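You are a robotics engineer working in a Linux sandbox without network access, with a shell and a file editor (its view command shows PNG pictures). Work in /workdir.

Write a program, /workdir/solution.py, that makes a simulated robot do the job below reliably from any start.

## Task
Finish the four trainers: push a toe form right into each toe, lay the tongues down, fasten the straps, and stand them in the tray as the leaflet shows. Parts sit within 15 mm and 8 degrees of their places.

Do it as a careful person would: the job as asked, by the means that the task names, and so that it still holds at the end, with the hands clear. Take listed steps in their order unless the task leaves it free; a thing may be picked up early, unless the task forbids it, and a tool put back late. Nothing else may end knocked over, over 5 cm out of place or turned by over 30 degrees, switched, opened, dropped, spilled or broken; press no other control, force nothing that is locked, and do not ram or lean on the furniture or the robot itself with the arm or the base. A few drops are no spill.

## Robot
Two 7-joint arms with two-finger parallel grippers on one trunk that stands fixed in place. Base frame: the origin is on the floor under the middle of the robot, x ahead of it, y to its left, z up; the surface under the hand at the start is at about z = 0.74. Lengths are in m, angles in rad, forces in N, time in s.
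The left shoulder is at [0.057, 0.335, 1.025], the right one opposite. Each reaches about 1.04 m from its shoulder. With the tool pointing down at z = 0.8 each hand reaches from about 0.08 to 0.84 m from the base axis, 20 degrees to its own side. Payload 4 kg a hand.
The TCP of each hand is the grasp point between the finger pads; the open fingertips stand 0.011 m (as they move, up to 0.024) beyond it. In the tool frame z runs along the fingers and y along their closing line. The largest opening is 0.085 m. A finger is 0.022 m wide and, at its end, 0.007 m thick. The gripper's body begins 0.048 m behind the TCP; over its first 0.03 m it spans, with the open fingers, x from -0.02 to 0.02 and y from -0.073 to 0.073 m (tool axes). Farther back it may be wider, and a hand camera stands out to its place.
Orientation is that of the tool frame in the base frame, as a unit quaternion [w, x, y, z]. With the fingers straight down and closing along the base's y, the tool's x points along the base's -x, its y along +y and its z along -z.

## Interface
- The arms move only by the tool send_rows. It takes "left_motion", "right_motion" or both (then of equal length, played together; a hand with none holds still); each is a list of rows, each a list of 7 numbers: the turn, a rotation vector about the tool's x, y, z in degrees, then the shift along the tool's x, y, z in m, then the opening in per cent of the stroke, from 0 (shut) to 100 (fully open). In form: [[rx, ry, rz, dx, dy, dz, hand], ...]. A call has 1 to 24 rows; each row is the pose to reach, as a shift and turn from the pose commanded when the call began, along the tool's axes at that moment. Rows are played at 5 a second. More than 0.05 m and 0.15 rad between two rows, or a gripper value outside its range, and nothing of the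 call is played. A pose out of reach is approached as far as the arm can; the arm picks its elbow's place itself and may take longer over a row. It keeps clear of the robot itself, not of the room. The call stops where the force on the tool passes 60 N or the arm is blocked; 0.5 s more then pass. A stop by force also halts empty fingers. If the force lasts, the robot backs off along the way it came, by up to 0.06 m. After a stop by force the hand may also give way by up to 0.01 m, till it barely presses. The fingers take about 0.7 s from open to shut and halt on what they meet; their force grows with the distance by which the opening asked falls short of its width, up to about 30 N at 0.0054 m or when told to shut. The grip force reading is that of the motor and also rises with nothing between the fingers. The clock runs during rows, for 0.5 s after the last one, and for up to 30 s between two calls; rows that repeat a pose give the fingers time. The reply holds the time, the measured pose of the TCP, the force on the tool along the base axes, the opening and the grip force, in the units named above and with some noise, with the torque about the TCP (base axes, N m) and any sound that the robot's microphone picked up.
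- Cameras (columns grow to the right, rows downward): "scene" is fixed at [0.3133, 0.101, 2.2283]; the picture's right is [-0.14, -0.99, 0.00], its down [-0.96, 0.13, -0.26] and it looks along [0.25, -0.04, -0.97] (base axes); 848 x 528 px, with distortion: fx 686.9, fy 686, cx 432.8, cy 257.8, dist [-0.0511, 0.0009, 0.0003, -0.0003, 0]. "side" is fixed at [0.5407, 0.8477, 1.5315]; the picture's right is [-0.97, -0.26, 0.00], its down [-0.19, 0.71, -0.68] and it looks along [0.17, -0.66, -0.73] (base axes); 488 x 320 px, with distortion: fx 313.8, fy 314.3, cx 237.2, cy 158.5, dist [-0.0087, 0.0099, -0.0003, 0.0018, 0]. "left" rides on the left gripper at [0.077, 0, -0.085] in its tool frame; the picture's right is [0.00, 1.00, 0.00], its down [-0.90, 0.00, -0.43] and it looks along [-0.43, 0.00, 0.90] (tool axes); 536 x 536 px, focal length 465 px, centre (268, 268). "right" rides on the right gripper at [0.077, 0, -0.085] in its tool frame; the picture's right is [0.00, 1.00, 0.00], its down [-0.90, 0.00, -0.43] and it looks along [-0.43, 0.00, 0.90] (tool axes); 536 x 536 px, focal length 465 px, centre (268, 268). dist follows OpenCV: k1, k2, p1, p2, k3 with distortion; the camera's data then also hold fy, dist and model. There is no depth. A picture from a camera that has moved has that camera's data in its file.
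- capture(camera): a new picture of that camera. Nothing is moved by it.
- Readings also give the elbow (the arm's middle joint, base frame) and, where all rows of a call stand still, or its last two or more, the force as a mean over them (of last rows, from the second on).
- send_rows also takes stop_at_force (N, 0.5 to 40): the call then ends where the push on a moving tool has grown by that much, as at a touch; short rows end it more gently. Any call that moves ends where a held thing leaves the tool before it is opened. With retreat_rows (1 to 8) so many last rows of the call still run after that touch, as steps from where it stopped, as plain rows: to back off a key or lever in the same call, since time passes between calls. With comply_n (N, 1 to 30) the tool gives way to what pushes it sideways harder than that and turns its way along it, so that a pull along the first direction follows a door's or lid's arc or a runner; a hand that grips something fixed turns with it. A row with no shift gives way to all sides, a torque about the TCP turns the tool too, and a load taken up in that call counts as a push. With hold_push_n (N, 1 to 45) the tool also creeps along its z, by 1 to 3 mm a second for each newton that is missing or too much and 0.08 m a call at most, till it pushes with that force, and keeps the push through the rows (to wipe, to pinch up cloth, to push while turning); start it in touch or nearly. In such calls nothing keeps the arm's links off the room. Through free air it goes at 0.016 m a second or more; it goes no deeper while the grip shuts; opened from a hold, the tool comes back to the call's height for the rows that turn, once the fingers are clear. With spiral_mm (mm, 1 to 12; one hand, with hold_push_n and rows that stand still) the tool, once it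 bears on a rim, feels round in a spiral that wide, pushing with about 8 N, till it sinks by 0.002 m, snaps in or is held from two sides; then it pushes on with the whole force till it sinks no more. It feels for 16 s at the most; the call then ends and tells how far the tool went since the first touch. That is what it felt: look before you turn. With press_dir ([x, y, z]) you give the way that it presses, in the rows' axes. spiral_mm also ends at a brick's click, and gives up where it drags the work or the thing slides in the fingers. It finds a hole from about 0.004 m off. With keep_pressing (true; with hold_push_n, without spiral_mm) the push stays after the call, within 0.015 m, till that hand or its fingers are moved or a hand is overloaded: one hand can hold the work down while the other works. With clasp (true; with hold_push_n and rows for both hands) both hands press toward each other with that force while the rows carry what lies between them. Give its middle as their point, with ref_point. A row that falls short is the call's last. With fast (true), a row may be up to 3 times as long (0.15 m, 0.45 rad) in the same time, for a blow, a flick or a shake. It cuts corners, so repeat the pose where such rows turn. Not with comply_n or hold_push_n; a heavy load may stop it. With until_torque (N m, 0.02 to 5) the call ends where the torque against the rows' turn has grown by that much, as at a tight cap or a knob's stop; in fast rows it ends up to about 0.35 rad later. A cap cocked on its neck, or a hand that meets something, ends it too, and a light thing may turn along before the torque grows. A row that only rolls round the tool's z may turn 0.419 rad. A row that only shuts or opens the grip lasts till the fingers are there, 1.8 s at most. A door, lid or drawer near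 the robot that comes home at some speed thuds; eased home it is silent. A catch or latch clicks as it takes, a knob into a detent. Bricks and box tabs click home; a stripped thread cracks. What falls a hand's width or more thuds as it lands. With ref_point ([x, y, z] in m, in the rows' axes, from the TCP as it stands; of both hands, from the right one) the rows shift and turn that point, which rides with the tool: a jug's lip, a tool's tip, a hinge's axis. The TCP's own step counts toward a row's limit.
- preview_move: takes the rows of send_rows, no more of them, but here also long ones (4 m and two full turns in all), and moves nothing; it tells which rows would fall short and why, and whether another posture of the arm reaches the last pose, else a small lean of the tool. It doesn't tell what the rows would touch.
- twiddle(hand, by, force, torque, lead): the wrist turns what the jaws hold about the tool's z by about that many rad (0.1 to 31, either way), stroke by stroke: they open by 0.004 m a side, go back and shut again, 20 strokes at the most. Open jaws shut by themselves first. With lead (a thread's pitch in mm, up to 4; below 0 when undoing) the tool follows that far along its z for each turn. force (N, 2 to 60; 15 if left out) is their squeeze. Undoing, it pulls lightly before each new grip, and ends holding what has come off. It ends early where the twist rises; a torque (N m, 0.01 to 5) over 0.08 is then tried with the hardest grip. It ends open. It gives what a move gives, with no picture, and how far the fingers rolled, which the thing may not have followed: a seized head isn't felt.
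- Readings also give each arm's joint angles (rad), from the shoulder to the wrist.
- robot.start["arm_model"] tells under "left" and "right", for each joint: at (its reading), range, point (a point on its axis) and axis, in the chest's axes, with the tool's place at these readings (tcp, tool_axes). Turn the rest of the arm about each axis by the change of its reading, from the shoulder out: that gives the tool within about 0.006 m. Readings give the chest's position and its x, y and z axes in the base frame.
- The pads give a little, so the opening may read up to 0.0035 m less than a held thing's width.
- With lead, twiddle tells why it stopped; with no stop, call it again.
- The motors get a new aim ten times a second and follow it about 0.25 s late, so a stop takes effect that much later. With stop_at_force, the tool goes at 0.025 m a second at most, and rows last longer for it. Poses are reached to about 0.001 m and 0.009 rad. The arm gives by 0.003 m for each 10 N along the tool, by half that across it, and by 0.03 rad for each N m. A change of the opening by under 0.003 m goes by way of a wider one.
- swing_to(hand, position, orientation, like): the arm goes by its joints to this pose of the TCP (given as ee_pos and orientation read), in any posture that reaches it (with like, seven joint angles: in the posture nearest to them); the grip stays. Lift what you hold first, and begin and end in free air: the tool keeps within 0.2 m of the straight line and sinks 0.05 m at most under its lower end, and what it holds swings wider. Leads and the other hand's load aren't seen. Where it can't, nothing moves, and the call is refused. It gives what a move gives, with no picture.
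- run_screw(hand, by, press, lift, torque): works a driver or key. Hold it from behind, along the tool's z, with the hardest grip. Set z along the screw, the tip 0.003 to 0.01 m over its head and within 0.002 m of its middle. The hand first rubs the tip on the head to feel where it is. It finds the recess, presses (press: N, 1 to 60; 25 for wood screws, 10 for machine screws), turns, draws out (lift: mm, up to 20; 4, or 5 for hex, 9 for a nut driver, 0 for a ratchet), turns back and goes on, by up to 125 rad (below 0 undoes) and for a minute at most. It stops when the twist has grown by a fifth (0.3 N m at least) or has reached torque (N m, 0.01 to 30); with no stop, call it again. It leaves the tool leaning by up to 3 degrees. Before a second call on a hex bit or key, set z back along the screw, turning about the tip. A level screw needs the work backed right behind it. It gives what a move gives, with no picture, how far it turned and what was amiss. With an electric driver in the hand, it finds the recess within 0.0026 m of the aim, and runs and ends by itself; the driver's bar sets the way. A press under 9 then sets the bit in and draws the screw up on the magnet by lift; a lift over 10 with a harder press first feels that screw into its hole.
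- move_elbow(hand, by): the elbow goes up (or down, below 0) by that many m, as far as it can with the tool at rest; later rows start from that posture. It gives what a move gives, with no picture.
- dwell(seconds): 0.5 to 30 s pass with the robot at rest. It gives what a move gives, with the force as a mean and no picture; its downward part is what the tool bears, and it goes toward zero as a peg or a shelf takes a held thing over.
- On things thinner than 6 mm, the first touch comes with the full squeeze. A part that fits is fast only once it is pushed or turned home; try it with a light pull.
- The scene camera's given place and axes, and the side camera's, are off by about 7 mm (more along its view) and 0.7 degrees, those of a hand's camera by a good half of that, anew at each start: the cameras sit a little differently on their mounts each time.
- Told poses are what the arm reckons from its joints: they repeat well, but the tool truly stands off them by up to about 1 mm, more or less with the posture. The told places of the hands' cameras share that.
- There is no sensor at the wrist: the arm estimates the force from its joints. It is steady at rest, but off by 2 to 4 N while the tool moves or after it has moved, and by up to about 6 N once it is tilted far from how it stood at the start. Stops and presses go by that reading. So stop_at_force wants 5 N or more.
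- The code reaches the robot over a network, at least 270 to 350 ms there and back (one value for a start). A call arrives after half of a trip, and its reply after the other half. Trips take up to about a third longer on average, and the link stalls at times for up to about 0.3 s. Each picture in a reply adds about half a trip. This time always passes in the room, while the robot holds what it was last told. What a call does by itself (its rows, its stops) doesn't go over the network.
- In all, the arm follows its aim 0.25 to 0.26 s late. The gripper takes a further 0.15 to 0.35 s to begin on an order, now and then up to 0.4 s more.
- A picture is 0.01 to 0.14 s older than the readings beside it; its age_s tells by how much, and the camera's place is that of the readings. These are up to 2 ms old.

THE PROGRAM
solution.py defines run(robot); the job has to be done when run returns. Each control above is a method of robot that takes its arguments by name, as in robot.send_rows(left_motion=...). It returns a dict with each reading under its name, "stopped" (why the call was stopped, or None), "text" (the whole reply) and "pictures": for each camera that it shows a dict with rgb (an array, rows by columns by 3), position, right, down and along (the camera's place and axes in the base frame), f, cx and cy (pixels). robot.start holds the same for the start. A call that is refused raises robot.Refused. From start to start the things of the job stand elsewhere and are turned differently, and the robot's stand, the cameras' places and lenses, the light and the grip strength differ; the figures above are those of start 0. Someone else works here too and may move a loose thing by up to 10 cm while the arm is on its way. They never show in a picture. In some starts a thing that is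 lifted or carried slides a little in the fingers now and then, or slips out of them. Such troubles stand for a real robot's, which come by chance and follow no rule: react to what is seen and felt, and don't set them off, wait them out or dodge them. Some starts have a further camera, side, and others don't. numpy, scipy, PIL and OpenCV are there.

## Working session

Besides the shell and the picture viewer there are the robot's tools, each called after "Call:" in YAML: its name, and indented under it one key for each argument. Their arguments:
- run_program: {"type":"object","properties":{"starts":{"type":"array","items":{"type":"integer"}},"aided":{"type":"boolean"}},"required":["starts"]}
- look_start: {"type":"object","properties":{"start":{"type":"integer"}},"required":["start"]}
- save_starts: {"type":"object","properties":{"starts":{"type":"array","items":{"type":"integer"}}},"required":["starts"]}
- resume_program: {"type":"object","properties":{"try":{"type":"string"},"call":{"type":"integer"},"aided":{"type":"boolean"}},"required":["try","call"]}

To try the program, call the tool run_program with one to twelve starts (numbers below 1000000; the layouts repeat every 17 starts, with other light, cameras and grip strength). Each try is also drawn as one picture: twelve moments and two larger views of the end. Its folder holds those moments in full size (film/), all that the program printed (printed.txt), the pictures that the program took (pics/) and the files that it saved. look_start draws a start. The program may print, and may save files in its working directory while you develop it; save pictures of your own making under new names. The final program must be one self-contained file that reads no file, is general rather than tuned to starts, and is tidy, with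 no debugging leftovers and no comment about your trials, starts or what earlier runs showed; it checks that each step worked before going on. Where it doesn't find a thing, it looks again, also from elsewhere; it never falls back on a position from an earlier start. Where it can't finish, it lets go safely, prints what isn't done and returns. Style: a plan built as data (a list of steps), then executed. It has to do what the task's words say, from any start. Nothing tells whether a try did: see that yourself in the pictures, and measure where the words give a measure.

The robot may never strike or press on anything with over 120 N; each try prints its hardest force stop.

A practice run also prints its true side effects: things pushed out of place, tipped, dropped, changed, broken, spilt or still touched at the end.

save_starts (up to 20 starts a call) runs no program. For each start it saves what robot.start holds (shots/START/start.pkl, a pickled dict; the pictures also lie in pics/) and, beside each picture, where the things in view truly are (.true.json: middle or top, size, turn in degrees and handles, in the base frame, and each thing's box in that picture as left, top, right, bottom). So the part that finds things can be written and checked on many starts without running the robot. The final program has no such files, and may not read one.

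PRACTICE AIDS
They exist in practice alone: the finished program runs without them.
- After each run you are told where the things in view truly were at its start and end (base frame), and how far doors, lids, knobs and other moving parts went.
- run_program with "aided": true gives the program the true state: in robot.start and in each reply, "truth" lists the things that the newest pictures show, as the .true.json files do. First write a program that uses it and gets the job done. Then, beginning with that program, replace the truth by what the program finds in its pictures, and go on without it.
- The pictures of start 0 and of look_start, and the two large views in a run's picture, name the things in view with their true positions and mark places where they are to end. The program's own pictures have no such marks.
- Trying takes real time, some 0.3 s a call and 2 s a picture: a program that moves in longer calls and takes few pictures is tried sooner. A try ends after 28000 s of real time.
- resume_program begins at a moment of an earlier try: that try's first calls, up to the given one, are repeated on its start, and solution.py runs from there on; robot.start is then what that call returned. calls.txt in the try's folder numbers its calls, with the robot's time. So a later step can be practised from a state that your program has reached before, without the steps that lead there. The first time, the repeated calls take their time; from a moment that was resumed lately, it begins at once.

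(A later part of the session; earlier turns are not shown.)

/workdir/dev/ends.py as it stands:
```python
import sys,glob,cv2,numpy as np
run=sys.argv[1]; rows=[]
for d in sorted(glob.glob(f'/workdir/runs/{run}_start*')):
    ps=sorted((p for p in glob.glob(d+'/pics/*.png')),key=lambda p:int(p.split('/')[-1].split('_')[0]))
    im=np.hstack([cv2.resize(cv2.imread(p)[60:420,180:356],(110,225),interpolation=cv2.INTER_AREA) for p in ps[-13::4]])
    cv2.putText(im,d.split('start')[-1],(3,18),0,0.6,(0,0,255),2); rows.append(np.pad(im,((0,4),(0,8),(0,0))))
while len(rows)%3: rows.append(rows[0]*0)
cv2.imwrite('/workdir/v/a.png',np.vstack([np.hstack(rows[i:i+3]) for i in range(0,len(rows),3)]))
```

Call:
run_program:
  starts: [216,217,218,219,220,221,223,224,225,227]

```text
start 216: the program ran to its end; ended at 1402 s after 595 calls; force stops 0; side effects: none; picture: runs/055_start216/film.png
truly, at the start (base frame, m): pair tray middle [0.648, 0.081, 0.752], turned -86.0 degrees; blue left trainer middle [0.632, 0.385, 0.793], turned -89.0 degrees; toe form middle [0.895, 0.481, 0.76], turned 95.0 degrees; blue right trainer middle [0.654, 0.543, 0.793], turned -81.0 degrees; toe form middle [0.843, 0.291, 0.76], turned 179.0 degrees; green left trainer middle [0.665, -0.416, 0.793], turned -62.0 degrees; toe form middle [0.877, -0.184, 0.76], turned -175.0 degrees; green right trainer middle [0.661, -0.245, 0.793], turned -91.0 degrees; toe form middle [0.851, -0.359, 0.76], turned 174.0 degrees; blue left strap end middle [0.637, 0.308, 0.88], turned to 68.8 degrees (shut 0.0, open 70.0); blue left inner collar middle [0.599, 0.356, 0.812], turned to -0.0 degrees (shut 0.0, open 28.0); blue left strap middle [0.637, 0.325, 0.824], turned to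 86.0 degrees (shut 0.0, open 88.0); green right strap end middle [0.666, -0.168, 0.88], turned to 68.8 degrees (shut 0.0, open 70.0); blue left tongue middle [0.656, 0.386, 0.845], turned to 60.0 degrees (shut 0.0, open 75.0); blue left outer collar middle [0.597, 0.413, 0.812], turned to -0.0 degrees (shut 0.0, open 28.0); green right inner collar middle [0.627, -0.217, 0.812], turned to -0.0 degrees (shut 0.0, open 28.0)
truly, at the end (base frame, m): pair tray middle [0.648, 0.081, 0.752], turned -86.0 degrees; blue left trainer middle [0.636, 0.237, 0.798], turned -86.0 degrees; toe form middle [0.695, 0.141, 0.788], turned -88.0 degrees; blue right trainer middle [0.645, 0.136, 0.798], turned -85.0 degrees; toe form middle [0.687, 0.24, 0.788], turned -84.0 degrees; green left trainer middle [0.65, 0.028, 0.798], turned -85.0 degrees; toe form middle [0.701, 0.029, 0.788], turned -83.0 degrees; green right trainer middle [0.656, -0.075, 0.798], turned -86.0 degrees; toe form middle [0.707, -0.07, 0.788], turned -89.0 degrees; blue left outer collar middle [0.599, 0.264, 0.817], turned to -0.0 degrees (shut 0.0, open 28.0); blue left tongue middle [0.631, 0.238, 0.825], turned to -0.0 degrees (shut 0.0, open 75.0); blue left inner collar middle [0.604, 0.207, 0.817], turned to -0.0 degrees (shut 0.0, open 28.0); blue left strap end middle [0.637, 0.27, 0.816], turned to -0.0 degrees (shut 0.0, open 70.0); blue left strap middle [0.64, 0.221, 0.83], turned to -0.0 degrees (shut 0.0, open 88.0); blue right inner collar middle [0.608, 0.16, 0.817], turned to -0.0 degrees (shut 0.0, open 28.0); blue right strap middle [0.646, 0.153, 0.83], turned to -0.0 degrees (shut 0.0, open 88.0)
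truly, parts that move: blue left strap end turns from 0 (shut) to 70 (open) degrees: 68.8 at the start, -0 to 69.5 on the way, -0 at the end; blue left inner collar turns from 0 (shut) to 28 (open) degrees: -0 at the start, -0 to 12.6 on the way, -0 at the end; blue left strap turns from 0 (shut) to 88 (open) degrees: 86 at the start, -0 to 86.9 on the way, -0 at the end; green right strap end turns from 0 (shut) to 70 (open) degrees: 68.8 at the start, -0 to 69.3 on the way, -0 at the end; blue left tongue turns from 0 (shut) to 75 (open) degrees: 60 at the start, -0 to 63.2 on the way, -0 at the end; blue left outer collar turns from 0 (shut) to 28 (open) degrees: -0 at the start, -0 to 9.8 on the way, -0 at the end; green right inner collar turns from 0 (shut) to 28 (open) degrees: -0 at the start, -0 to 12 on the way, -0 at the end; green right outer collar turns from 0 (shut) to 28 (open) degrees: -0 at the start, -0 to 10.2 on the way, -0 at the end

start 217: the program ran to its end; ended at 1506 s after 659 calls; force stops 0; side effects: none; picture: runs/055_start217/film.png
truly, at the start (base frame, m): pair tray middle [0.725, 0.08, 0.752], turned -90.0 degrees; blue left trainer middle [0.712, 0.368, 0.793], turned -85.0 degrees; toe form middle [0.913, 0.513, 0.76], turned 111.0 degrees; blue right trainer middle [0.678, 0.518, 0.793], turned -84.0 degrees; toe form middle [0.885, 0.363, 0.76], turned 179.0 degrees; green left trainer middle [0.672, -0.335, 0.793], turned -90.0 degrees; toe form middle [0.978, -0.208, 0.76], turned 92.0 degrees; green right trainer middle [0.698, -0.218, 0.793], turned -92.0 degrees; toe form middle [0.879, -0.364, 0.76], turned 155.0 degrees; green right strap end middle [0.704, -0.141, 0.88], turned to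 68.8 degrees (shut 0.0, open 70.0); green right inner collar middle [0.664, -0.188, 0.812], turned to -0.0 degrees (shut 0.0, open 28.0); green right strap middle [0.703, -0.158, 0.824], turned to 86.0 degrees (shut 0.0, open 88.0); green right outer collar middle [0.662, -0.245, 0.812], turned to -0.0 degrees (shut 0.0, open 28.0); green right tongue middle [0.721, -0.219, 0.845], turned to 60.0 degrees (shut 0.0, open 75.0); green left outer collar middle [0.638, -0.306, 0.812], turned to -0.0 degrees (shut 0.0, open 28.0); blue left strap end middle [0.721, 0.291, 0.88], turned to 68.8 degrees (shut 0.0, open 70.0)
truly, at the end (base frame, m): pair tray middle [0.725, 0.08, 0.752], turned -90.0 degrees; blue left trainer middle [0.724, 0.236, 0.798], turned -90.0 degrees; toe form middle [0.775, 0.134, 0.788], turned -91.0 degrees; blue right trainer middle [0.724, 0.132, 0.798], turned -90.0 degrees; toe form middle [0.775, 0.235, 0.788], turned -89.0 degrees; green left trainer middle [0.724, 0.028, 0.798], turned -90.0 degrees; toe form middle [0.775, 0.027, 0.788], turned -89.0 degrees; green right trainer middle [0.724, -0.075, 0.798], turned -90.0 degrees; toe form middle [0.776, -0.073, 0.788], turned -86.0 degrees; blue left outer collar middle [0.689, 0.265, 0.817], turned to -0.0 degrees (shut 0.0, open 28.0); blue left inner collar middle [0.69, 0.208, 0.817], turned to -0.0 degrees (shut 0.0, open 28.0); blue left tongue middle [0.719, 0.237, 0.825], turned to -0.0 degrees (shut 0.0, open 75.0); blue left strap end middle [0.727, 0.268, 0.816], turned to -0.0 degrees (shut 0.0, open 70.0); blue left strap middle [0.727, 0.219, 0.83], turned to -0.0 degrees (shut 0.0, open 88.0); blue right inner collar middle [0.689, 0.16, 0.817], turned to -0.0 degrees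 (shut 0.0, open 28.0); blue right strap middle [0.727, 0.149, 0.83], turned to -0.0 degrees (shut 0.0, open 88.0)
truly, parts that move: green right strap end turns from 0 (shut) to 70 (open) degrees: 68.8 at the start, -0 to 69.5 on the way, -0 at the end; green right inner collar turns from 0 (shut) to 28 (open) degrees: -0 at the start, -0 to 11.5 on the way, -0 at the end; green right strap turns from 0 (shut) to 88 (open) degrees: 86 at the start, -0 to 86.9 on the way, -0 at the end; green right outer collar turns from 0 (shut) to 28 (open) degrees: -0 at the start, -0 to 10.8 on the way, -0 at the end; green right tongue turns from 0 (shut) to 75 (open) degrees: 60 at the start, -0 to 62.4 on the way, -0 at the end; green left outer collar turns from 0 (shut) to 28 (open) degrees: -0 at the start, -0 to 10.2 on the way, -0 at the end; blue left strap end turns from 0 (shut) to 70 (open) degrees: 68.8 at the start, -0 to 69.1 on the way, -0 at the end; blue left inner collar turns from 0 (shut) to 28 (open) degrees: -0 at the start, -0 to 11.4 on the way, -0 at the end
toe form in the blue left trainer: the left hand did not arrive: stopped in row 10 (left hand): the held thing left the tool; the commanded pose is now the measured one
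toe form in the blue left trainer: the left hand did not arrive: stopped in row 18 (left hand): the held thing left the tool; the commanded pose is now the measured one

start 218: the program ran to its end; ended at 1447 s after 626 calls; force stops 0; side effects: none; picture: runs/055_start218/film.png
truly, at the start (base frame, m): pair tray middle [0.65, 0.071, 0.752], turned -93.0 degrees; blue left trainer middle [0.66, 0.375, 0.793], turned -90.0 degrees; toe form middle [0.936, 0.512, 0.76], turned 48.0 degrees; blue right trainer middle [0.665, 0.537, 0.793], turned -80.0 degrees; toe form middle [0.831, 0.364, 0.76], turned -178.0 degrees; green left trainer middle [0.664, -0.379, 0.793], turned -60.0 degrees; toe form middle [0.846, -0.123, 0.76], turned -3.0 degrees; green right trainer middle [0.651, -0.21, 0.793], turned -92.0 degrees; toe form middle [0.849, -0.332, 0.76], turned -11.0 degrees; blue left strap end middle [0.663, 0.298, 0.88], turned to 68.8 degrees (shut 0.0, open 70.0); blue left inner collar middle [0.625, 0.347, 0.812], turned to -0.0 degrees (shut 0.0, open 28.0); blue left strap middle [0.663, 0.316, 0.824], turned to 86.0 degrees (shut 0.0, open 88.0); blue left tongue middle [0.684, 0.376, 0.845], turned to 60.0 degrees (shut 0.0, open 75.0); blue left outer collar middle [0.625, 0.404, 0.812], turned to -0.0 degrees (shut 0.0, open 28.0); blue right outer collar middle [0.635, 0.503, 0.812], turned to -0.0 degrees (shut 0.0, open 28.0); green right strap end middle [0.657, -0.133, 0.88], turned to 68.8 degrees (shut 0.0, open 70.0)
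truly, at the end (base frame, m): pair tray middle [0.65, 0.071, 0.752], turned -93.0 degrees; blue left trainer middle [0.656, 0.224, 0.798], turned -93.0 degrees; toe form middle [0.707, 0.22, 0.788], turned -91.0 degrees; blue right trainer middle [0.652, 0.125, 0.798], turned -93.0 degrees; toe form middle [0.702, 0.124, 0.788], turned -96.0 degrees; green left trainer middle [0.647, 0.018, 0.798], turned -93.0 degrees; toe form middle [0.697, 0.014, 0.788], turned -91.0 degrees; green right trainer middle [0.641, -0.085, 0.798], turned -93.0 degrees; toe form middle [0.691, -0.086, 0.788], turned -95.0 degrees; blue left outer collar middle [0.623, 0.255, 0.817], turned to -0.0 degrees (shut 0.0, open 28.0); blue left inner collar middle [0.62, 0.198, 0.817], turned to -0.0 degrees (shut 0.0, open 28.0); blue left tongue middle [0.652, 0.225, 0.825], turned to -0.0 degrees (shut 0.0, open 75.0); blue left strap end middle [0.661, 0.257, 0.816], turned to -0.0 degrees (shut 0.0, open 70.0); blue left strap middle [0.658, 0.207, 0.83], turned to -0.0 degrees (shut 0.0, open 88.0); blue right inner collar middle [0.618, 0.154, 0.817], turned to -0.0 degrees (shut 0.0, open 28.0); green right outer collar middle [0.605, -0.113, 0.817], turned to -0.0 degrees (shut 0.0, open 28.0)
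truly, parts that move: blue left strap end turns from 0 (shut) to 70 (open) degrees: 68.8 at the start, -0 to 69.3 on the way, -0 at the end; blue left inner collar turns from 0 (shut) to 28 (open) degrees: -0 at the start, -0 to 12.4 on the way, -0 at the end; blue left strap turns from 0 (shut) to 88 (open) degrees: 86 at the start, -0 to 86.6 on the way, -0 at the end; blue left tongue turns from 0 (shut) to 75 (open) degrees: 60 at the start, -0 to 62 on the way, -0 at the end; blue left outer collar turns from 0 (shut) to 28 (open) degrees: -0 at the start, -0 to 10.7 on the way, -0 at the end; blue right outer collar turns from 0 (shut) to 28 (open) degrees: -0 at the start, -0 to 10.8 on the way, -0 at the end; green right strap end turns from 0 (shut) to 70 (open) degrees: 68.8 at the start, -0 to 69.3 on the way, -0 at the end; blue right tongue turns from 0 (shut) to 75 (open) degrees: 60 at the start, -0 to 61.9 on the way, -0 at the end

start 219: the program ran to its end; ended at 1604 s after 680 calls; force stops 0; side effects: none; picture: runs/055_start219/film.png
truly, at the start (base frame, m): pair tray middle [0.635, 0.075, 0.752], turned 87.0 degrees; blue left trainer middle [0.652, 0.367, 0.793], turned -84.0 degrees; toe form middle [0.965, 0.516, 0.76], turned 110.0 degrees; blue right trainer middle [0.641, 0.495, 0.793], turned -92.0 degrees; toe form middle [0.915, 0.379, 0.76], turned 84.0 degrees; green left trainer middle [0.638, -0.4, 0.793], turned -90.0 degrees; toe form middle [0.901, -0.209, 0.76], turned -125.0 degrees; green right trainer middle [0.652, -0.216, 0.793], turned -96.0 degrees; toe form middle [0.903, -0.379, 0.76], turned -138.0 degrees; blue left strap end middle [0.663, 0.29, 0.88], turned to 68.8 degrees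 (shut 0.0, open 70.0); green right strap end middle [0.662, -0.139, 0.88], turned to 68.8 degrees (shut 0.0, open 70.0); blue left inner collar middle [0.62, 0.335, 0.812], turned to -0.0 degrees (shut 0.0, open 28.0); blue left strap middle [0.661, 0.308, 0.824], turned to 86.0 degrees (shut 0.0, open 88.0); blue left tongue middle [0.676, 0.37, 0.845], turned to 60.0 degrees (shut 0.0, open 75.0); blue left outer collar middle [0.614, 0.392, 0.812], turned to -0.0 degrees (shut 0.0, open 28.0); green right inner collar middle [0.62, -0.185, 0.812], turned to -0.0 degrees (shut 0.0, open 28.0)
truly, at the end (base frame, m): pair tray middle [0.635, 0.074, 0.752], turned 87.0 degrees; blue left trainer middle [0.627, -0.082, 0.798], turned 88.0 degrees; toe form middle [0.576, -0.078, 0.788], turned 89.0 degrees; blue right trainer middle [0.629, 0.021, 0.798], turned 87.0 degrees; toe form middle [0.578, 0.022, 0.788], turned 86.0 degrees; green left trainer middle [0.637, 0.127, 0.798], turned 87.0 degrees; toe form middle [0.598, 0.229, 0.788], turned 87.0 degrees; green right trainer middle [0.641, 0.228, 0.798], turned 87.0 degrees; toe form middle [0.585, 0.132, 0.788], turned 87.0 degrees; green right strap end middle [0.64, 0.26, 0.816], turned to -0.0 degrees (shut 0.0, open 70.0); green right strap middle [0.638, 0.211, 0.83], turned to -0.0 degrees (shut 0.0, open 88.0); green right tongue middle [0.646, 0.229, 0.825], turned to -0.0 degrees (shut 0.0, open 75.0); green right outer collar middle [0.677, 0.256, 0.817], turned to -0.0 degrees (shut 0.0, open 28.0); green left strap middle [0.635, 0.144, 0.83], turned to -0.0 degrees (shut 0.0, open 88.0); green right inner collar middle [0.675, 0.199, 0.817], turned to -0.0 degrees (shut 0.0, open 28.0); green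 left tongue middle [0.642, 0.126, 0.825], turned to -0.0 degrees (shut 0.0, open 75.0)
truly, parts that move: blue left strap end turns from 0 (shut) to 70 (open) degrees: 68.8 at the start, -0 to 69.4 on the way, -0 at the end; green right strap end turns from 0 (shut) to 70 (open) degrees: 68.8 at the start, -0 to 69.2 on the way, -0 at the end; blue left inner collar turns from 0 (shut) to 28 (open) degrees: -0 at the start, -0 to 13.2 on the way, -0 at the end; blue left strap turns from 0 (shut) to 88 (open) degrees: 86 at the start, -0 to 86.7 on the way, -0 at the end; blue left tongue turns from 0 (shut) to 75 (open) degrees: 60 at the start, -0 to 62 on the way, -0 at the end; blue left outer collar turns from 0 (shut) to 28 (open) degrees: -0 at the start, -0 to 10.2 on the way, -0 at the end; green right inner collar turns from 0 (shut) to 28 (open) degrees: -0 at the start, -0 to 12.5 on the way, -0 at the end; green left strap end turns from 0 (shut) to 70 (open) degrees: 68.8 at the start, -0 to 69.3 on the way, -0 at the end
toe form in the blue right trainer: the left hand did not arrive: stopped in row 8 (left hand): the held thing left the tool; the commanded pose is now the measured one
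toe form in the blue left trainer: the left hand did not arrive: stopped in row 8 (left hand): the held thing left the tool; the commanded pose is now the measured one
toe form in the green right trainer: the right hand did not arrive: stopped in row 3 (right hand): the held thing left the tool; the commanded pose is now the measured one
toe form in the green right trainer: the right hand did not arrive: stopped in row 9 (right hand): the held thing left the tool; the commanded pose is now the measured one
green right trainer in its bay: the right hand did not arrive: stopped in row 7 (right hand): the held thing left the tool; the commanded pose is now the measured one

start 220: the program ran to its end; ended at 1408 s after 606 calls; force stops 0; side effects: none; picture: runs/055_start220/film.png
truly, at the start (base frame, m): pair tray middle [0.693, 0.068, 0.752], turned -91.0 degrees; blue left trainer middle [0.684, 0.372, 0.793], turned -87.0 degrees; toe form middle [0.951, 0.55, 0.76], turned -120.0 degrees; blue right trainer middle [0.681, 0.554, 0.793], turned -56.0 degrees; toe form middle [0.883, 0.306, 0.76], turned 171.0 degrees; green left trainer middle [0.686, -0.38, 0.793], turned -78.0 degrees; toe form middle [0.939, -0.192, 0.76], turned -19.0 degrees; green right trainer middle [0.712, -0.242, 0.793], turned -88.0 degrees; toe form middle [0.979, -0.389, 0.76], turned 134.0 degrees; green right strap end middle [0.713, -0.165, 0.88], turned to 68.8 degrees (shut 0.0, open 70.0); green right inner collar middle [0.676, -0.216, 0.812], turned to -0.0 degrees (shut 0.0, open 28.0); green right outer collar middle [0.679, -0.273, 0.812], turned to -0.0 degrees (shut 0.0, open 28.0); green right strap middle [0.713, -0.183, 0.824], turned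 to 86.0 degrees (shut 0.0, open 88.0); green right tongue middle [0.736, -0.242, 0.845], turned to 60.0 degrees (shut 0.0, open 75.0); shoe box lid middle [0.027, 0.62, 0.909], turned to -0.0 degrees (shut 0.0, open 125.0); green left outer collar middle [0.646, -0.359, 0.812], turned to -0.0 degrees (shut 0.0, open 28.0)
truly, at the end (base frame, m): pair tray middle [0.693, 0.068, 0.752], turned -91.0 degrees; blue left trainer middle [0.693, 0.222, 0.798], turned -91.0 degrees; toe form middle [0.743, 0.221, 0.788], turned -90.0 degrees; blue right trainer middle [0.691, 0.125, 0.798], turned -90.0 degrees; toe form middle [0.742, 0.125, 0.788], turned -91.0 degrees; green left trainer middle [0.691, 0.015, 0.798], turned -91.0 degrees; toe form middle [0.742, 0.013, 0.788], turned -89.0 degrees; green right trainer middle [0.69, -0.087, 0.798], turned -90.0 degrees; toe form middle [0.741, -0.087, 0.788], turned -90.0 degrees; blue left outer collar middle [0.658, 0.252, 0.817], turned to -0.0 degrees (shut 0.0, open 28.0); blue left inner collar middle [0.658, 0.195, 0.817], turned to -0.0 degrees (shut 0.0, open 28.0); blue left tongue middle [0.688, 0.223, 0.825], turned to -0.0 degrees (shut 0.0, open 75.0); blue left strap end middle [0.696, 0.254, 0.816], turned to -0.0 degrees (shut 0.0, open 70.0); blue left strap middle [0.695, 0.205, 0.83], turned to -0.0 degrees (shut 0.0, open 88.0); blue right inner collar middle [0.656, 0.152, 0.817], turned to -0.0 degrees (shut 0.0, open 28.0); green right outer collar middle [0.656, -0.116, 0.817], turned to -0.0 degrees (shut 0.0, open 28.0)
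truly, parts that move: green right strap end turns from 0 (shut) to 70 (open) degrees: 68.8 at the start, -0 to 69.8 on the way, -0 at the end; green right inner collar turns from 0 (shut) to 28 (open) degrees: -0 at the start, -0 to 12.4 on the way, -0 at the end; green right outer collar turns from 0 (shut) to 28 (open) degrees: -0 at the start, -0 to 10.7 on the way, -0 at the end; green right strap turns from 0 (shut) to 88 (open) degrees: 86 at the start, -0 to 87.2 on the way, -0 at the end; green right tongue turns from 0 (shut) to 75 (open) degrees: 60 at the start, -0 to 62.1 on the way, -0 at the end; shoe box lid turns from 0 (shut) to 125 (open) degrees: -0 at the start, -0 to -0 on the way, -0 at the end; green left outer collar turns from 0 (shut) to 28 (open) degrees: -0 at the start, -0 to 11.8 on the way, -0 at the end; green left strap end turns from 0 (shut) to 70 (open) degrees: 68.8 at the start, -0 to 69.3 on the way, -0 at the end

start 221: the program ran to its end; ended at 1557 s after 650 calls; force stops 0; side effects: none; picture: runs/055_start221/film.png
truly, at the start (base frame, m): pair tray middle [0.652, 0.069, 0.752], turned -90.0 degrees; blue left trainer middle [0.635, 0.392, 0.793], turned -86.0 degrees; toe form middle [0.886, 0.482, 0.76], turned -112.0 degrees; blue right trainer middle [0.674, 0.538, 0.793], turned -93.0 degrees; toe form middle [0.879, 0.346, 0.76], turned 72.0 degrees; green left trainer middle [0.643, -0.373, 0.793], turned -89.0 degrees; toe form middle [0.835, -0.153, 0.76], turned -2.0 degrees; green right trainer middle [0.665, -0.233, 0.793], turned -90.0 degrees; toe form middle [0.904, -0.32, 0.76], turned 4.0 degrees; blue left strap end middle [0.643, 0.315, 0.88], turned to 68.8 degrees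 (shut 0.0, open 70.0); green right strap end middle [0.668, -0.156, 0.88], turned to 68.8 degrees (shut 0.0, open 70.0); blue left strap middle [0.641, 0.332, 0.824], turned to 86.0 degrees (shut 0.0, open 88.0); blue left inner collar middle [0.602, 0.362, 0.812], turned to -0.0 degrees (shut 0.0, open 28.0); blue left tongue middle [0.659, 0.394, 0.845], turned to 60.0 degrees (shut 0.0, open 75.0); blue left outer collar middle [0.599, 0.419, 0.812], turned to -0.0 degrees (shut 0.0, open 28.0); green right inner collar middle [0.63, -0.205, 0.812], turned to -0.0 degrees (shut 0.0, open 28.0)
truly, at the end (base frame, m): pair tray middle [0.652, 0.069, 0.752], turned -90.0 degrees; blue left trainer middle [0.653, 0.223, 0.798], turned -91.0 degrees; toe form middle [0.702, 0.125, 0.788], turned -91.0 degrees; blue right trainer middle [0.651, 0.124, 0.798], turned -90.0 degrees; toe form middle [0.704, 0.222, 0.788], turned -90.0 degrees; green left trainer middle [0.652, 0.014, 0.798], turned -90.0 degrees; toe form middle [0.702, -0.087, 0.788], turned -93.0 degrees; green right trainer middle [0.652, -0.089, 0.798], turned -90.0 degrees; toe form middle [0.704, 0.012, 0.788], turned -90.0 degrees; blue left outer collar middle [0.618, 0.253, 0.817], turned to -0.0 degrees (shut 0.0, open 28.0); blue left inner collar middle [0.618, 0.196, 0.817], turned to -0.0 degrees (shut 0.0, open 28.0); blue left tongue middle [0.648, 0.224, 0.825], turned to -0.0 degrees (shut 0.0, open 75.0); blue left strap end middle [0.656, 0.255, 0.816], turned to -0.0 degrees (shut 0.0, open 70.0); blue left strap middle [0.655, 0.206, 0.83], turned to -0.0 degrees (shut 0.0, open 88.0); blue right inner collar middle [0.616, 0.152, 0.817], turned to -0.0 degrees (shut 0.0, open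 28.0); blue right strap middle [0.654, 0.141, 0.83], turned to -0.0 degrees (shut 0.0, open 88.0)
truly, parts that move: blue left strap end turns from 0 (shut) to 70 (open) degrees: 68.8 at the start, -0 to 70 on the way, -0 at the end; green right strap end turns from 0 (shut) to 70 (open) degrees: 68.8 at the start, -0 to 69.5 on the way, -0 at the end; blue left strap turns from 0 (shut) to 88 (open) degrees: 86 at the start, -0 to 87.5 on the way, -0 at the end; blue left inner collar turns from 0 (shut) to 28 (open) degrees: -0 at the start, -0 to 13.2 on the way, -0 at the end; blue left tongue turns from 0 (shut) to 75 (open) degrees: 60 at the start, -0 to 61.6 on the way, -0 at the end; blue left outer collar turns from 0 (shut) to 28 (open) degrees: -0 at the start, -0 to 10.2 on the way, -0 at the end; green right inner collar turns from 0 (shut) to 28 (open) degrees: -0 at the start, -0 to 12.8 on the way, -0 at the end; blue right outer collar turns from 0 (shut) to 28 (open) degrees: -0 at the start, -0 to 10.3 on the way, -0 at the end
toe form in the blue right trainer: the left hand did not arrive: stopped in row 13 (left hand): the held thing left the tool; the commanded pose is now the measured one

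start 223: the program ran to its end; ended at 1408 s after 595 calls; force stops 0; side effects: none; picture: runs/055_start223/film.png
truly, at the start (base frame, m): pair tray middle [0.651, 0.089, 0.752], turned -91.0 degrees; blue left trainer middle [0.661, 0.386, 0.793], turned -87.0 degrees; toe form middle [0.848, 0.585, 0.76], turned -87.0 degrees; blue right trainer middle [0.646, 0.547, 0.793], turned -110.0 degrees; toe form middle [0.846, 0.326, 0.76], turned 178.0 degrees; green left trainer middle [0.655, -0.377, 0.793], turned -68.0 degrees; toe form middle [0.85, -0.163, 0.76], turned -3.0 degrees; green right trainer middle [0.637, -0.209, 0.793], turned -97.0 degrees; toe form middle [0.969, -0.263, 0.76], turned -88.0 degrees; green right strap end middle [0.65, -0.133, 0.88], turned to 68.8 degrees (shut 0.0, open 70.0); green right inner collar middle [0.606, -0.177, 0.812], turned to -0.0 degrees (shut 0.0, open 28.0); green right strap middle [0.647, -0.151, 0.824], turned to 86.0 degrees (shut 0.0, open 88.0); green right tongue middle [0.661, -0.213, 0.845], turned to 60.0 degrees (shut 0.0, open 75.0); green right outer collar middle [0.599, -0.234, 0.812], turned to -0.0 degrees (shut 0.0, open 28.0); green left outer collar middle [0.612, -0.363, 0.812], turned to -0.0 degrees (shut 0.0, open 28.0); green left tongue middle [0.677, -0.368, 0.845], turned to 60.0 degrees (shut 0.0, open 75.0)
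truly, at the end (base frame, m): pair tray middle [0.651, 0.089, 0.752], turned -91.0 degrees; blue left trainer middle [0.653, 0.245, 0.798], turned -90.0 degrees; toe form middle [0.703, 0.14, 0.788], turned -90.0 degrees; blue right trainer middle [0.651, 0.141, 0.798], turned -91.0 degrees; toe form middle [0.704, 0.244, 0.788], turned -89.0 degrees; green left trainer middle [0.648, 0.038, 0.798], turned -91.0 degrees; toe form middle [0.7, -0.064, 0.788], turned -88.0 degrees; green right trainer middle [0.647, -0.065, 0.798], turned -92.0 degrees; toe form middle [0.699, 0.035, 0.788], turned -89.0 degrees; blue left outer collar middle [0.618, 0.275, 0.817], turned to -0.0 degrees (shut 0.0, open 28.0); blue left inner collar middle [0.618, 0.218, 0.817], turned to -0.0 degrees (shut 0.0, open 28.0); blue left tongue middle [0.648, 0.246, 0.825], turned to -0.0 degrees (shut 0.0, open 75.0); blue left strap middle [0.655, 0.228, 0.83], turned to -0.0 degrees (shut 0.0, open 88.0); blue left strap end middle [0.656, 0.278, 0.816], turned to -0.0 degrees (shut 0.0, open 70.0); blue right inner collar middle [0.617, 0.169, 0.817], turned to -0.0 degrees (shut 0.0, open 28.0); blue right strap middle [0.654, 0.158, 0.83], turned to -0.0 degrees (shut 0.0, open 88.0)
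truly, parts that move: green right strap end turns from 0 (shut) to 70 (open) degrees: 68.8 at the start, -0 to 69.2 on the way, -0 at the end; green right inner collar turns from 0 (shut) to 28 (open) degrees: -0 at the start, -0 to 13.1 on the way, -0 at the end; green right strap turns from 0 (shut) to 88 (open) degrees: 86 at the start, -0 to 86.5 on the way, -0 at the end; green right tongue turns from 0 (shut) to 75 (open) degrees: 60 at the start, -0 to 62.5 on the way, -0 at the end; green right outer collar turns from 0 (shut) to 28 (open) degrees: -0 at the start, -0 to 10.7 on the way, -0 at the end; green left outer collar turns from 0 (shut) to 28 (open) degrees: -0 at the start, -0 to 10.2 on the way, -0 at the end; green left tongue turns from 0 (shut) to 75 (open) degrees: 60 at the start, -0 to 61.5 on the way, -0 at the end; blue left strap end turns from 0 (shut) to 70 (open) degrees: 68.8 at the start, -0 to 69.3 on the way, -0 at the end

start 224: the program ran to its end; ended at 1685 s after 693 calls; force stops 0; side effects: none; picture: runs/055_start224/film.png
truly, at the start (base frame, m): pair tray middle [0.661, 0.083, 0.752], turned -90.0 degrees; blue left trainer middle [0.648, 0.397, 0.793], turned -86.0 degrees; toe form middle [0.966, 0.453, 0.76], turned 133.0 degrees; blue right trainer middle [0.628, 0.585, 0.793], turned -73.0 degrees; toe form middle [0.891, 0.305, 0.76], turned -169.0 degrees; green left trainer middle [0.642, -0.363, 0.793], turned -97.0 degrees; toe form middle [0.851, -0.193, 0.76], turned -1.0 degrees; green right trainer middle [0.643, -0.199, 0.793], turned -94.0 degrees; toe form middle [0.886, -0.339, 0.76], turned 127.0 degrees; blue left strap end middle [0.657, 0.32, 0.88], turned to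 68.8 degrees (shut 0.0, open 70.0); green right strap end middle [0.651, -0.122, 0.88], turned to 68.8 degrees (shut 0.0, open 70.0); green right inner collar middle [0.61, -0.169, 0.812], turned to -0.0 degrees (shut 0.0, open 28.0); blue left inner collar middle [0.616, 0.367, 0.812], turned to -0.0 degrees (shut 0.0, open 28.0); blue left strap middle [0.655, 0.338, 0.824], turned to 86.0 degrees (shut 0.0, open 88.0); green right strap middle [0.649, -0.14, 0.824], turned to 86.0 degrees (shut 0.0, open 88.0); green right outer collar middle [0.607, -0.226, 0.812], turned to -0.0 degrees (shut 0.0, open 28.0)
truly, at the end (base frame, m): pair tray middle [0.66, 0.088, 0.752], turned -90.0 degrees; blue left trainer middle [0.661, 0.244, 0.798], turned -90.0 degrees; toe form middle [0.702, 0.144, 0.788], turned -92.0 degrees; blue right trainer middle [0.66, 0.141, 0.798], turned -90.0 degrees; toe form middle [0.711, 0.244, 0.788], turned -89.0 degrees; green left trainer middle [0.66, 0.036, 0.798], turned -90.0 degrees; toe form middle [0.713, -0.065, 0.788], turned -89.0 degrees; green right trainer middle [0.66, -0.067, 0.798], turned -91.0 degrees; toe form middle [0.713, 0.033, 0.788], turned -91.0 degrees; blue left outer collar middle [0.626, 0.274, 0.817], turned to -0.0 degrees (shut 0.0, open 28.0); blue left inner collar middle [0.626, 0.217, 0.817], turned to -0.0 degrees (shut 0.0, open 28.0); blue left tongue middle [0.656, 0.245, 0.825], turned to -0.0 degrees (shut 0.0, open 75.0); blue left strap middle [0.663, 0.227, 0.83], turned to -0.0 degrees (shut 0.0, open 88.0); blue left strap end middle [0.664, 0.276, 0.816], turned to -0.0 degrees (shut 0.0, open 70.0); blue right inner collar middle [0.625, 0.169, 0.817], turned to -0.0 degrees (shut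 0.0, open 28.0); blue right strap middle [0.662, 0.158, 0.83], turned to -0.0 degrees (shut 0.0, open 88.0)
truly, parts that move: blue left strap end turns from 0 (shut) to 70 (open) degrees: 68.8 at the start, -0 to 69.5 on the way, -0 at the end; green right strap end turns from 0 (shut) to 70 (open) degrees: 68.8 at the start, -0 to 70.4 on the way, -0 at the end; green right inner collar turns from 0 (shut) to 28 (open) degrees: -0 at the start, -0 to 13.5 on the way, -0 at the end; blue left inner collar turns from 0 (shut) to 28 (open) degrees: -0 at the start, -0 to 13 on the way, -0 at the end; blue left strap turns from 0 (shut) to 88 (open) degrees: 86 at the start, -0 to 86.9 on the way, -0 at the end; green right strap turns from 0 (shut) to 88 (open) degrees: 86 at the start, -0 to 88 on the way, -0 at the end; green right outer collar turns from 0 (shut) to 28 (open) degrees: -0 at the start, -0 to 10.7 on the way, -0 at the end; blue left tongue turns from 0 (shut) to 75 (open) degrees: 60 at the start, -0 to 62.6 on the way, -0 at the end
toe form in the green right trainer: the right hand did not arrive: stopped in row 17 (right hand): the held thing left the tool; the commanded pose is now the measured one
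toe form in the green right trainer: the left hand did not arrive: stopped in row 15 (left hand): the held thing left the tool; the commanded pose is now the measured one
blue right trainer in its bay: the left hand did not arrive: stopped in row 11 (left hand): the held thing left the tool; the commanded pose is now the measured one

start 225: the program ran to its end; ended at 1588 s after 677 calls; force stops 0; side effects: none; picture: runs/055_start225/film.png
truly, at the start (base frame, m): pair tray middle [0.692, 0.079, 0.752], turned -89.0 degrees; blue left trainer middle [0.701, 0.37, 0.793], turned -88.0 degrees; toe form middle [0.997, 0.506, 0.76], turned -60.0 degrees; blue right trainer middle [0.686, 0.579, 0.793], turned -35.0 degrees; toe form middle [0.877, 0.318, 0.76], turned 177.0 degrees; green left trainer middle [0.719, -0.329, 0.793], turned -88.0 degrees; toe form middle [0.889, -0.221, 0.76], turned -4.0 degrees; green right trainer middle [0.692, -0.217, 0.793], turned -88.0 degrees; toe form middle [0.937, -0.387, 0.76], turned 119.0 degrees; green right strap end middle [0.693, -0.14, 0.88], turned to 68.8 degrees (shut 0.0, open 70.0); green right inner collar middle [0.657, -0.19, 0.812], turned to -0.0 degrees (shut 0.0, open 28.0); green right outer collar middle [0.659, -0.247, 0.812], turned to -0.0 degrees (shut 0.0, open 28.0); green right tongue middle [0.716, -0.217, 0.845], turned to 60.0 degrees (shut 0.0, open 75.0); green right strap middle [0.693, -0.157, 0.824], turned to 86.0 degrees (shut 0.0, open 88.0); green left outer collar middle [0.683, -0.301, 0.812], turned to -0.0 degrees (shut 0.0, open 28.0); green left inner collar middle [0.686, -0.358, 0.812], turned to -0.0 degrees (shut 0.0, open 28.0)
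truly, at the end (base frame, m): pair tray middle [0.692, 0.079, 0.752], turned -89.0 degrees; blue left trainer middle [0.69, 0.233, 0.798], turned -89.0 degrees; toe form middle [0.74, 0.131, 0.788], turned -90.0 degrees; blue right trainer middle [0.691, 0.131, 0.798], turned -89.0 degrees; toe form middle [0.741, 0.234, 0.788], turned -87.0 degrees; green left trainer middle [0.692, 0.026, 0.798], turned -89.0 degrees; toe form middle [0.745, -0.074, 0.788], turned -91.0 degrees; green right trainer middle [0.694, -0.076, 0.798], turned -89.0 degrees; toe form middle [0.743, 0.025, 0.788], turned -87.0 degrees; blue left outer collar middle [0.654, 0.261, 0.817], turned to -0.0 degrees (shut 0.0, open 28.0); blue left inner collar middle [0.656, 0.205, 0.817], turned to -0.0 degrees (shut 0.0, open 28.0); blue left tongue middle [0.685, 0.234, 0.825], turned to -0.0 degrees (shut 0.0, open 75.0); blue left strap end middle [0.692, 0.266, 0.816], turned to -0.0 degrees (shut 0.0, open 70.0); blue left strap middle [0.693, 0.216, 0.83], turned to -0.0 degrees (shut 0.0, open 88.0); blue right inner collar middle [0.656, 0.158, 0.817], turned to -0.0 degrees (shut 0.0, open 28.0); blue right strap middle [0.693, 0.148, 0.83], turned to -0.0 degrees (shut 0.0, open 88.0)
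truly, parts that move: green right strap end turns from 0 (shut) to 70 (open) degrees: 68.8 at the start, -0 to 69.2 on the way, -0 at the end; green right inner collar turns from 0 (shut) to 28 (open) degrees: -0 at the start, -0 to 12.3 on the way, -0 at the end; green right outer collar turns from 0 (shut) to 28 (open) degrees: -0 at the start, -0 to 10.6 on the way, -0 at the end; green right tongue turns from 0 (shut) to 75 (open) degrees: 60 at the start, -0 to 61.2 on the way, -0 at the end; green right strap turns from 0 (shut) to 88 (open) degrees: 86 at the start, -0 to 86.5 on the way, -0 at the end; green left outer collar turns from 0 (shut) to 28 (open) degrees: -0 at the start, -0 to 10 on the way, -0 at the end; green left inner collar turns from 0 (shut) to 28 (open) degrees: -0 at the start, -0 to 12.7 on the way, -0 at the end; blue left strap end turns from 0 (shut) to 70 (open) degrees: 68.8 at the start, -0 to 69.4 on the way, -0 at the end
toe form in the green right trainer: the right hand did not arrive: stopped in row 17 (right hand): the held thing left the tool; the commanded pose is now the measured one
toe form in the blue left trainer: the left hand did not arrive: stopped in row 1 (left hand): the held thing left the tool; the commanded pose is now the measured one

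start 227: the program ran to its end; ended at 1518 s after 637 calls; force stops 0; side effects: none; picture: runs/055_start227/film.png
truly, at the start (base frame, m): pair tray middle [0.711, 0.089, 0.752], turned -91.0 degrees; blue left trainer middle [0.698, 0.365, 0.793], turned -90.0 degrees; toe form middle [0.905, 0.494, 0.76], turned 179.0 degrees; blue right trainer middle [0.71, 0.528, 0.793], turned -77.0 degrees; toe form middle [0.893, 0.297, 0.76], turned 179.0 degrees; green left trainer middle [0.685, -0.331, 0.793], turned -94.0 degrees; toe form middle [0.902, -0.191, 0.76], turned -101.0 degrees; green right trainer middle [0.679, -0.201, 0.793], turned -95.0 degrees; toe form middle [0.969, -0.318, 0.76], turned -8.0 degrees; green right strap end middle [0.689, -0.124, 0.88], turned to 68.8 degrees (shut 0.0, open 70.0); green right inner collar middle [0.646, -0.17, 0.812], turned to -0.0 degrees (shut 0.0, open 28.0); green right outer collar middle [0.642, -0.227, 0.812], turned to -0.0 degrees (shut 0.0, open 28.0); green right strap middle [0.687, -0.142, 0.824], turned to 86.0 degrees (shut 0.0, open 88.0); green right tongue middle [0.702, -0.204, 0.845], turned to 60.0 degrees (shut 0.0, open 75.0); blue left strap end middle [0.702, 0.288, 0.88], turned to 68.8 degrees (shut 0.0, open 70.0); green left outer collar middle [0.652, -0.3, 0.812], turned to -0.0 degrees (shut 0.0, open 28.0)
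truly, at the end (base frame, m): pair tray middle [0.711, 0.089, 0.752], turned -91.0 degrees; blue left trainer middle [0.711, 0.243, 0.798], turned -91.0 degrees; toe form middle [0.763, 0.142, 0.788], turned -89.0 degrees; blue right trainer middle [0.711, 0.142, 0.798], turned -91.0 degrees; toe form middle [0.763, 0.239, 0.788], turned -89.0 degrees; green left trainer middle [0.709, 0.036, 0.798], turned -91.0 degrees; toe form middle [0.759, 0.034, 0.788], turned -89.0 degrees; green right trainer middle [0.708, -0.067, 0.798], turned -90.0 degrees; toe form middle [0.759, -0.067, 0.788], turned -93.0 degrees; blue left outer collar middle [0.677, 0.273, 0.817], turned to -0.0 degrees (shut 0.0, open 28.0); blue left inner collar middle [0.676, 0.216, 0.817], turned to -0.0 degrees (shut 0.0, open 28.0); blue left tongue middle [0.707, 0.244, 0.825], turned to -0.0 degrees (shut 0.0, open 75.0); blue left strap middle [0.714, 0.226, 0.83], turned to -0.0 degrees (shut 0.0, open 88.0); blue left strap end middle [0.715, 0.275, 0.816], turned to -0.0 degrees (shut 0.0, open 70.0); blue right inner collar middle [0.676, 0.17, 0.817], turned to -0.0 degrees (shut 0.0, open 28.0); blue right strap middle [0.714, 0.159, 0.83], turned to -0.0 degrees (shut 0.0, open 88.0)
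truly, parts that move: green right strap end turns from 0 (shut) to 70 (open) degrees: 68.8 at the start, -0 to 69.4 on the way, -0 at the end; green right inner collar turns from 0 (shut) to 28 (open) degrees: -0 at the start, -0 to 12.8 on the way, -0 at the end; green right outer collar turns from 0 (shut) to 28 (open) degrees: -0 at the start, -0 to 12.4 on the way, -0 at the end; green right strap turns from 0 (shut) to 88 (open) degrees: 86 at the start, -0 to 86.7 on the way, -0 at the end; green right tongue turns from 0 (shut) to 75 (open) degrees: 60 at the start, -0 to 61.8 on the way, -0 at the end; blue left strap end turns from 0 (shut) to 70 (open) degrees: 68.8 at the start, -0 to 69.5 on the way, -0 at the end; green left outer collar turns from 0 (shut) to 28 (open) degrees: -0 at the start, -0 to 11.6 on the way, -0 at the end; green left strap end turns from 0 (shut) to 70 (open) degrees: 68.8 at the start, -0 to 69.3 on the way, -0 at the end
```

```bash
cd /workdir; python3 dev/ends.py 055; cmp solution.py solution_v17.py && echo same; cat runs/055_start*/printed.txt | grep -c "left the tool"; cat runs/055_start*/printed.txt | grep -v "left the tool" | grep -c .; grep -n 'open(\|pickle\|imwrite\|truth\|sleep' solution.py
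```

```text
same
13
0
```

View /workdir/v/a.png

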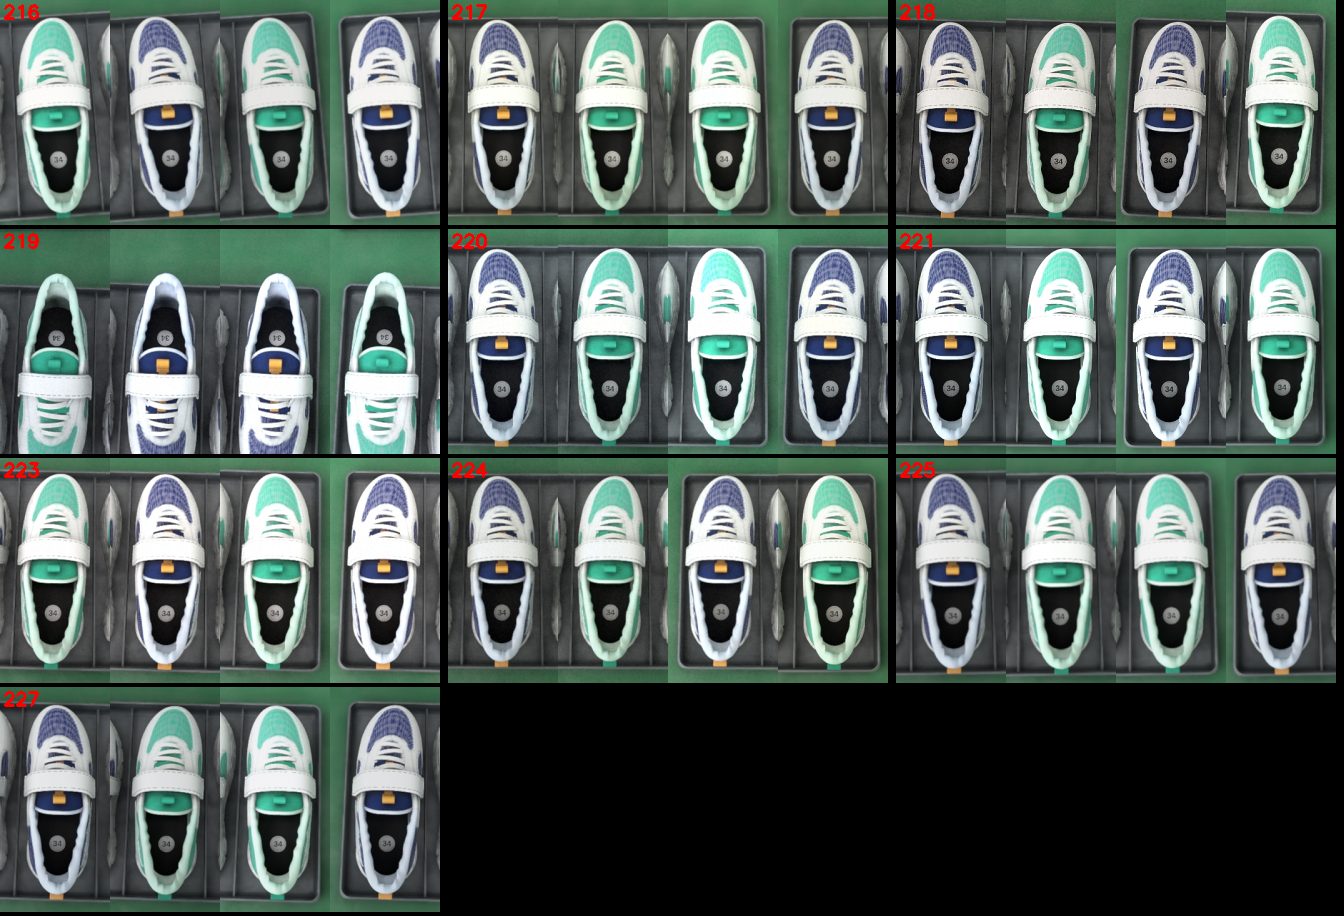

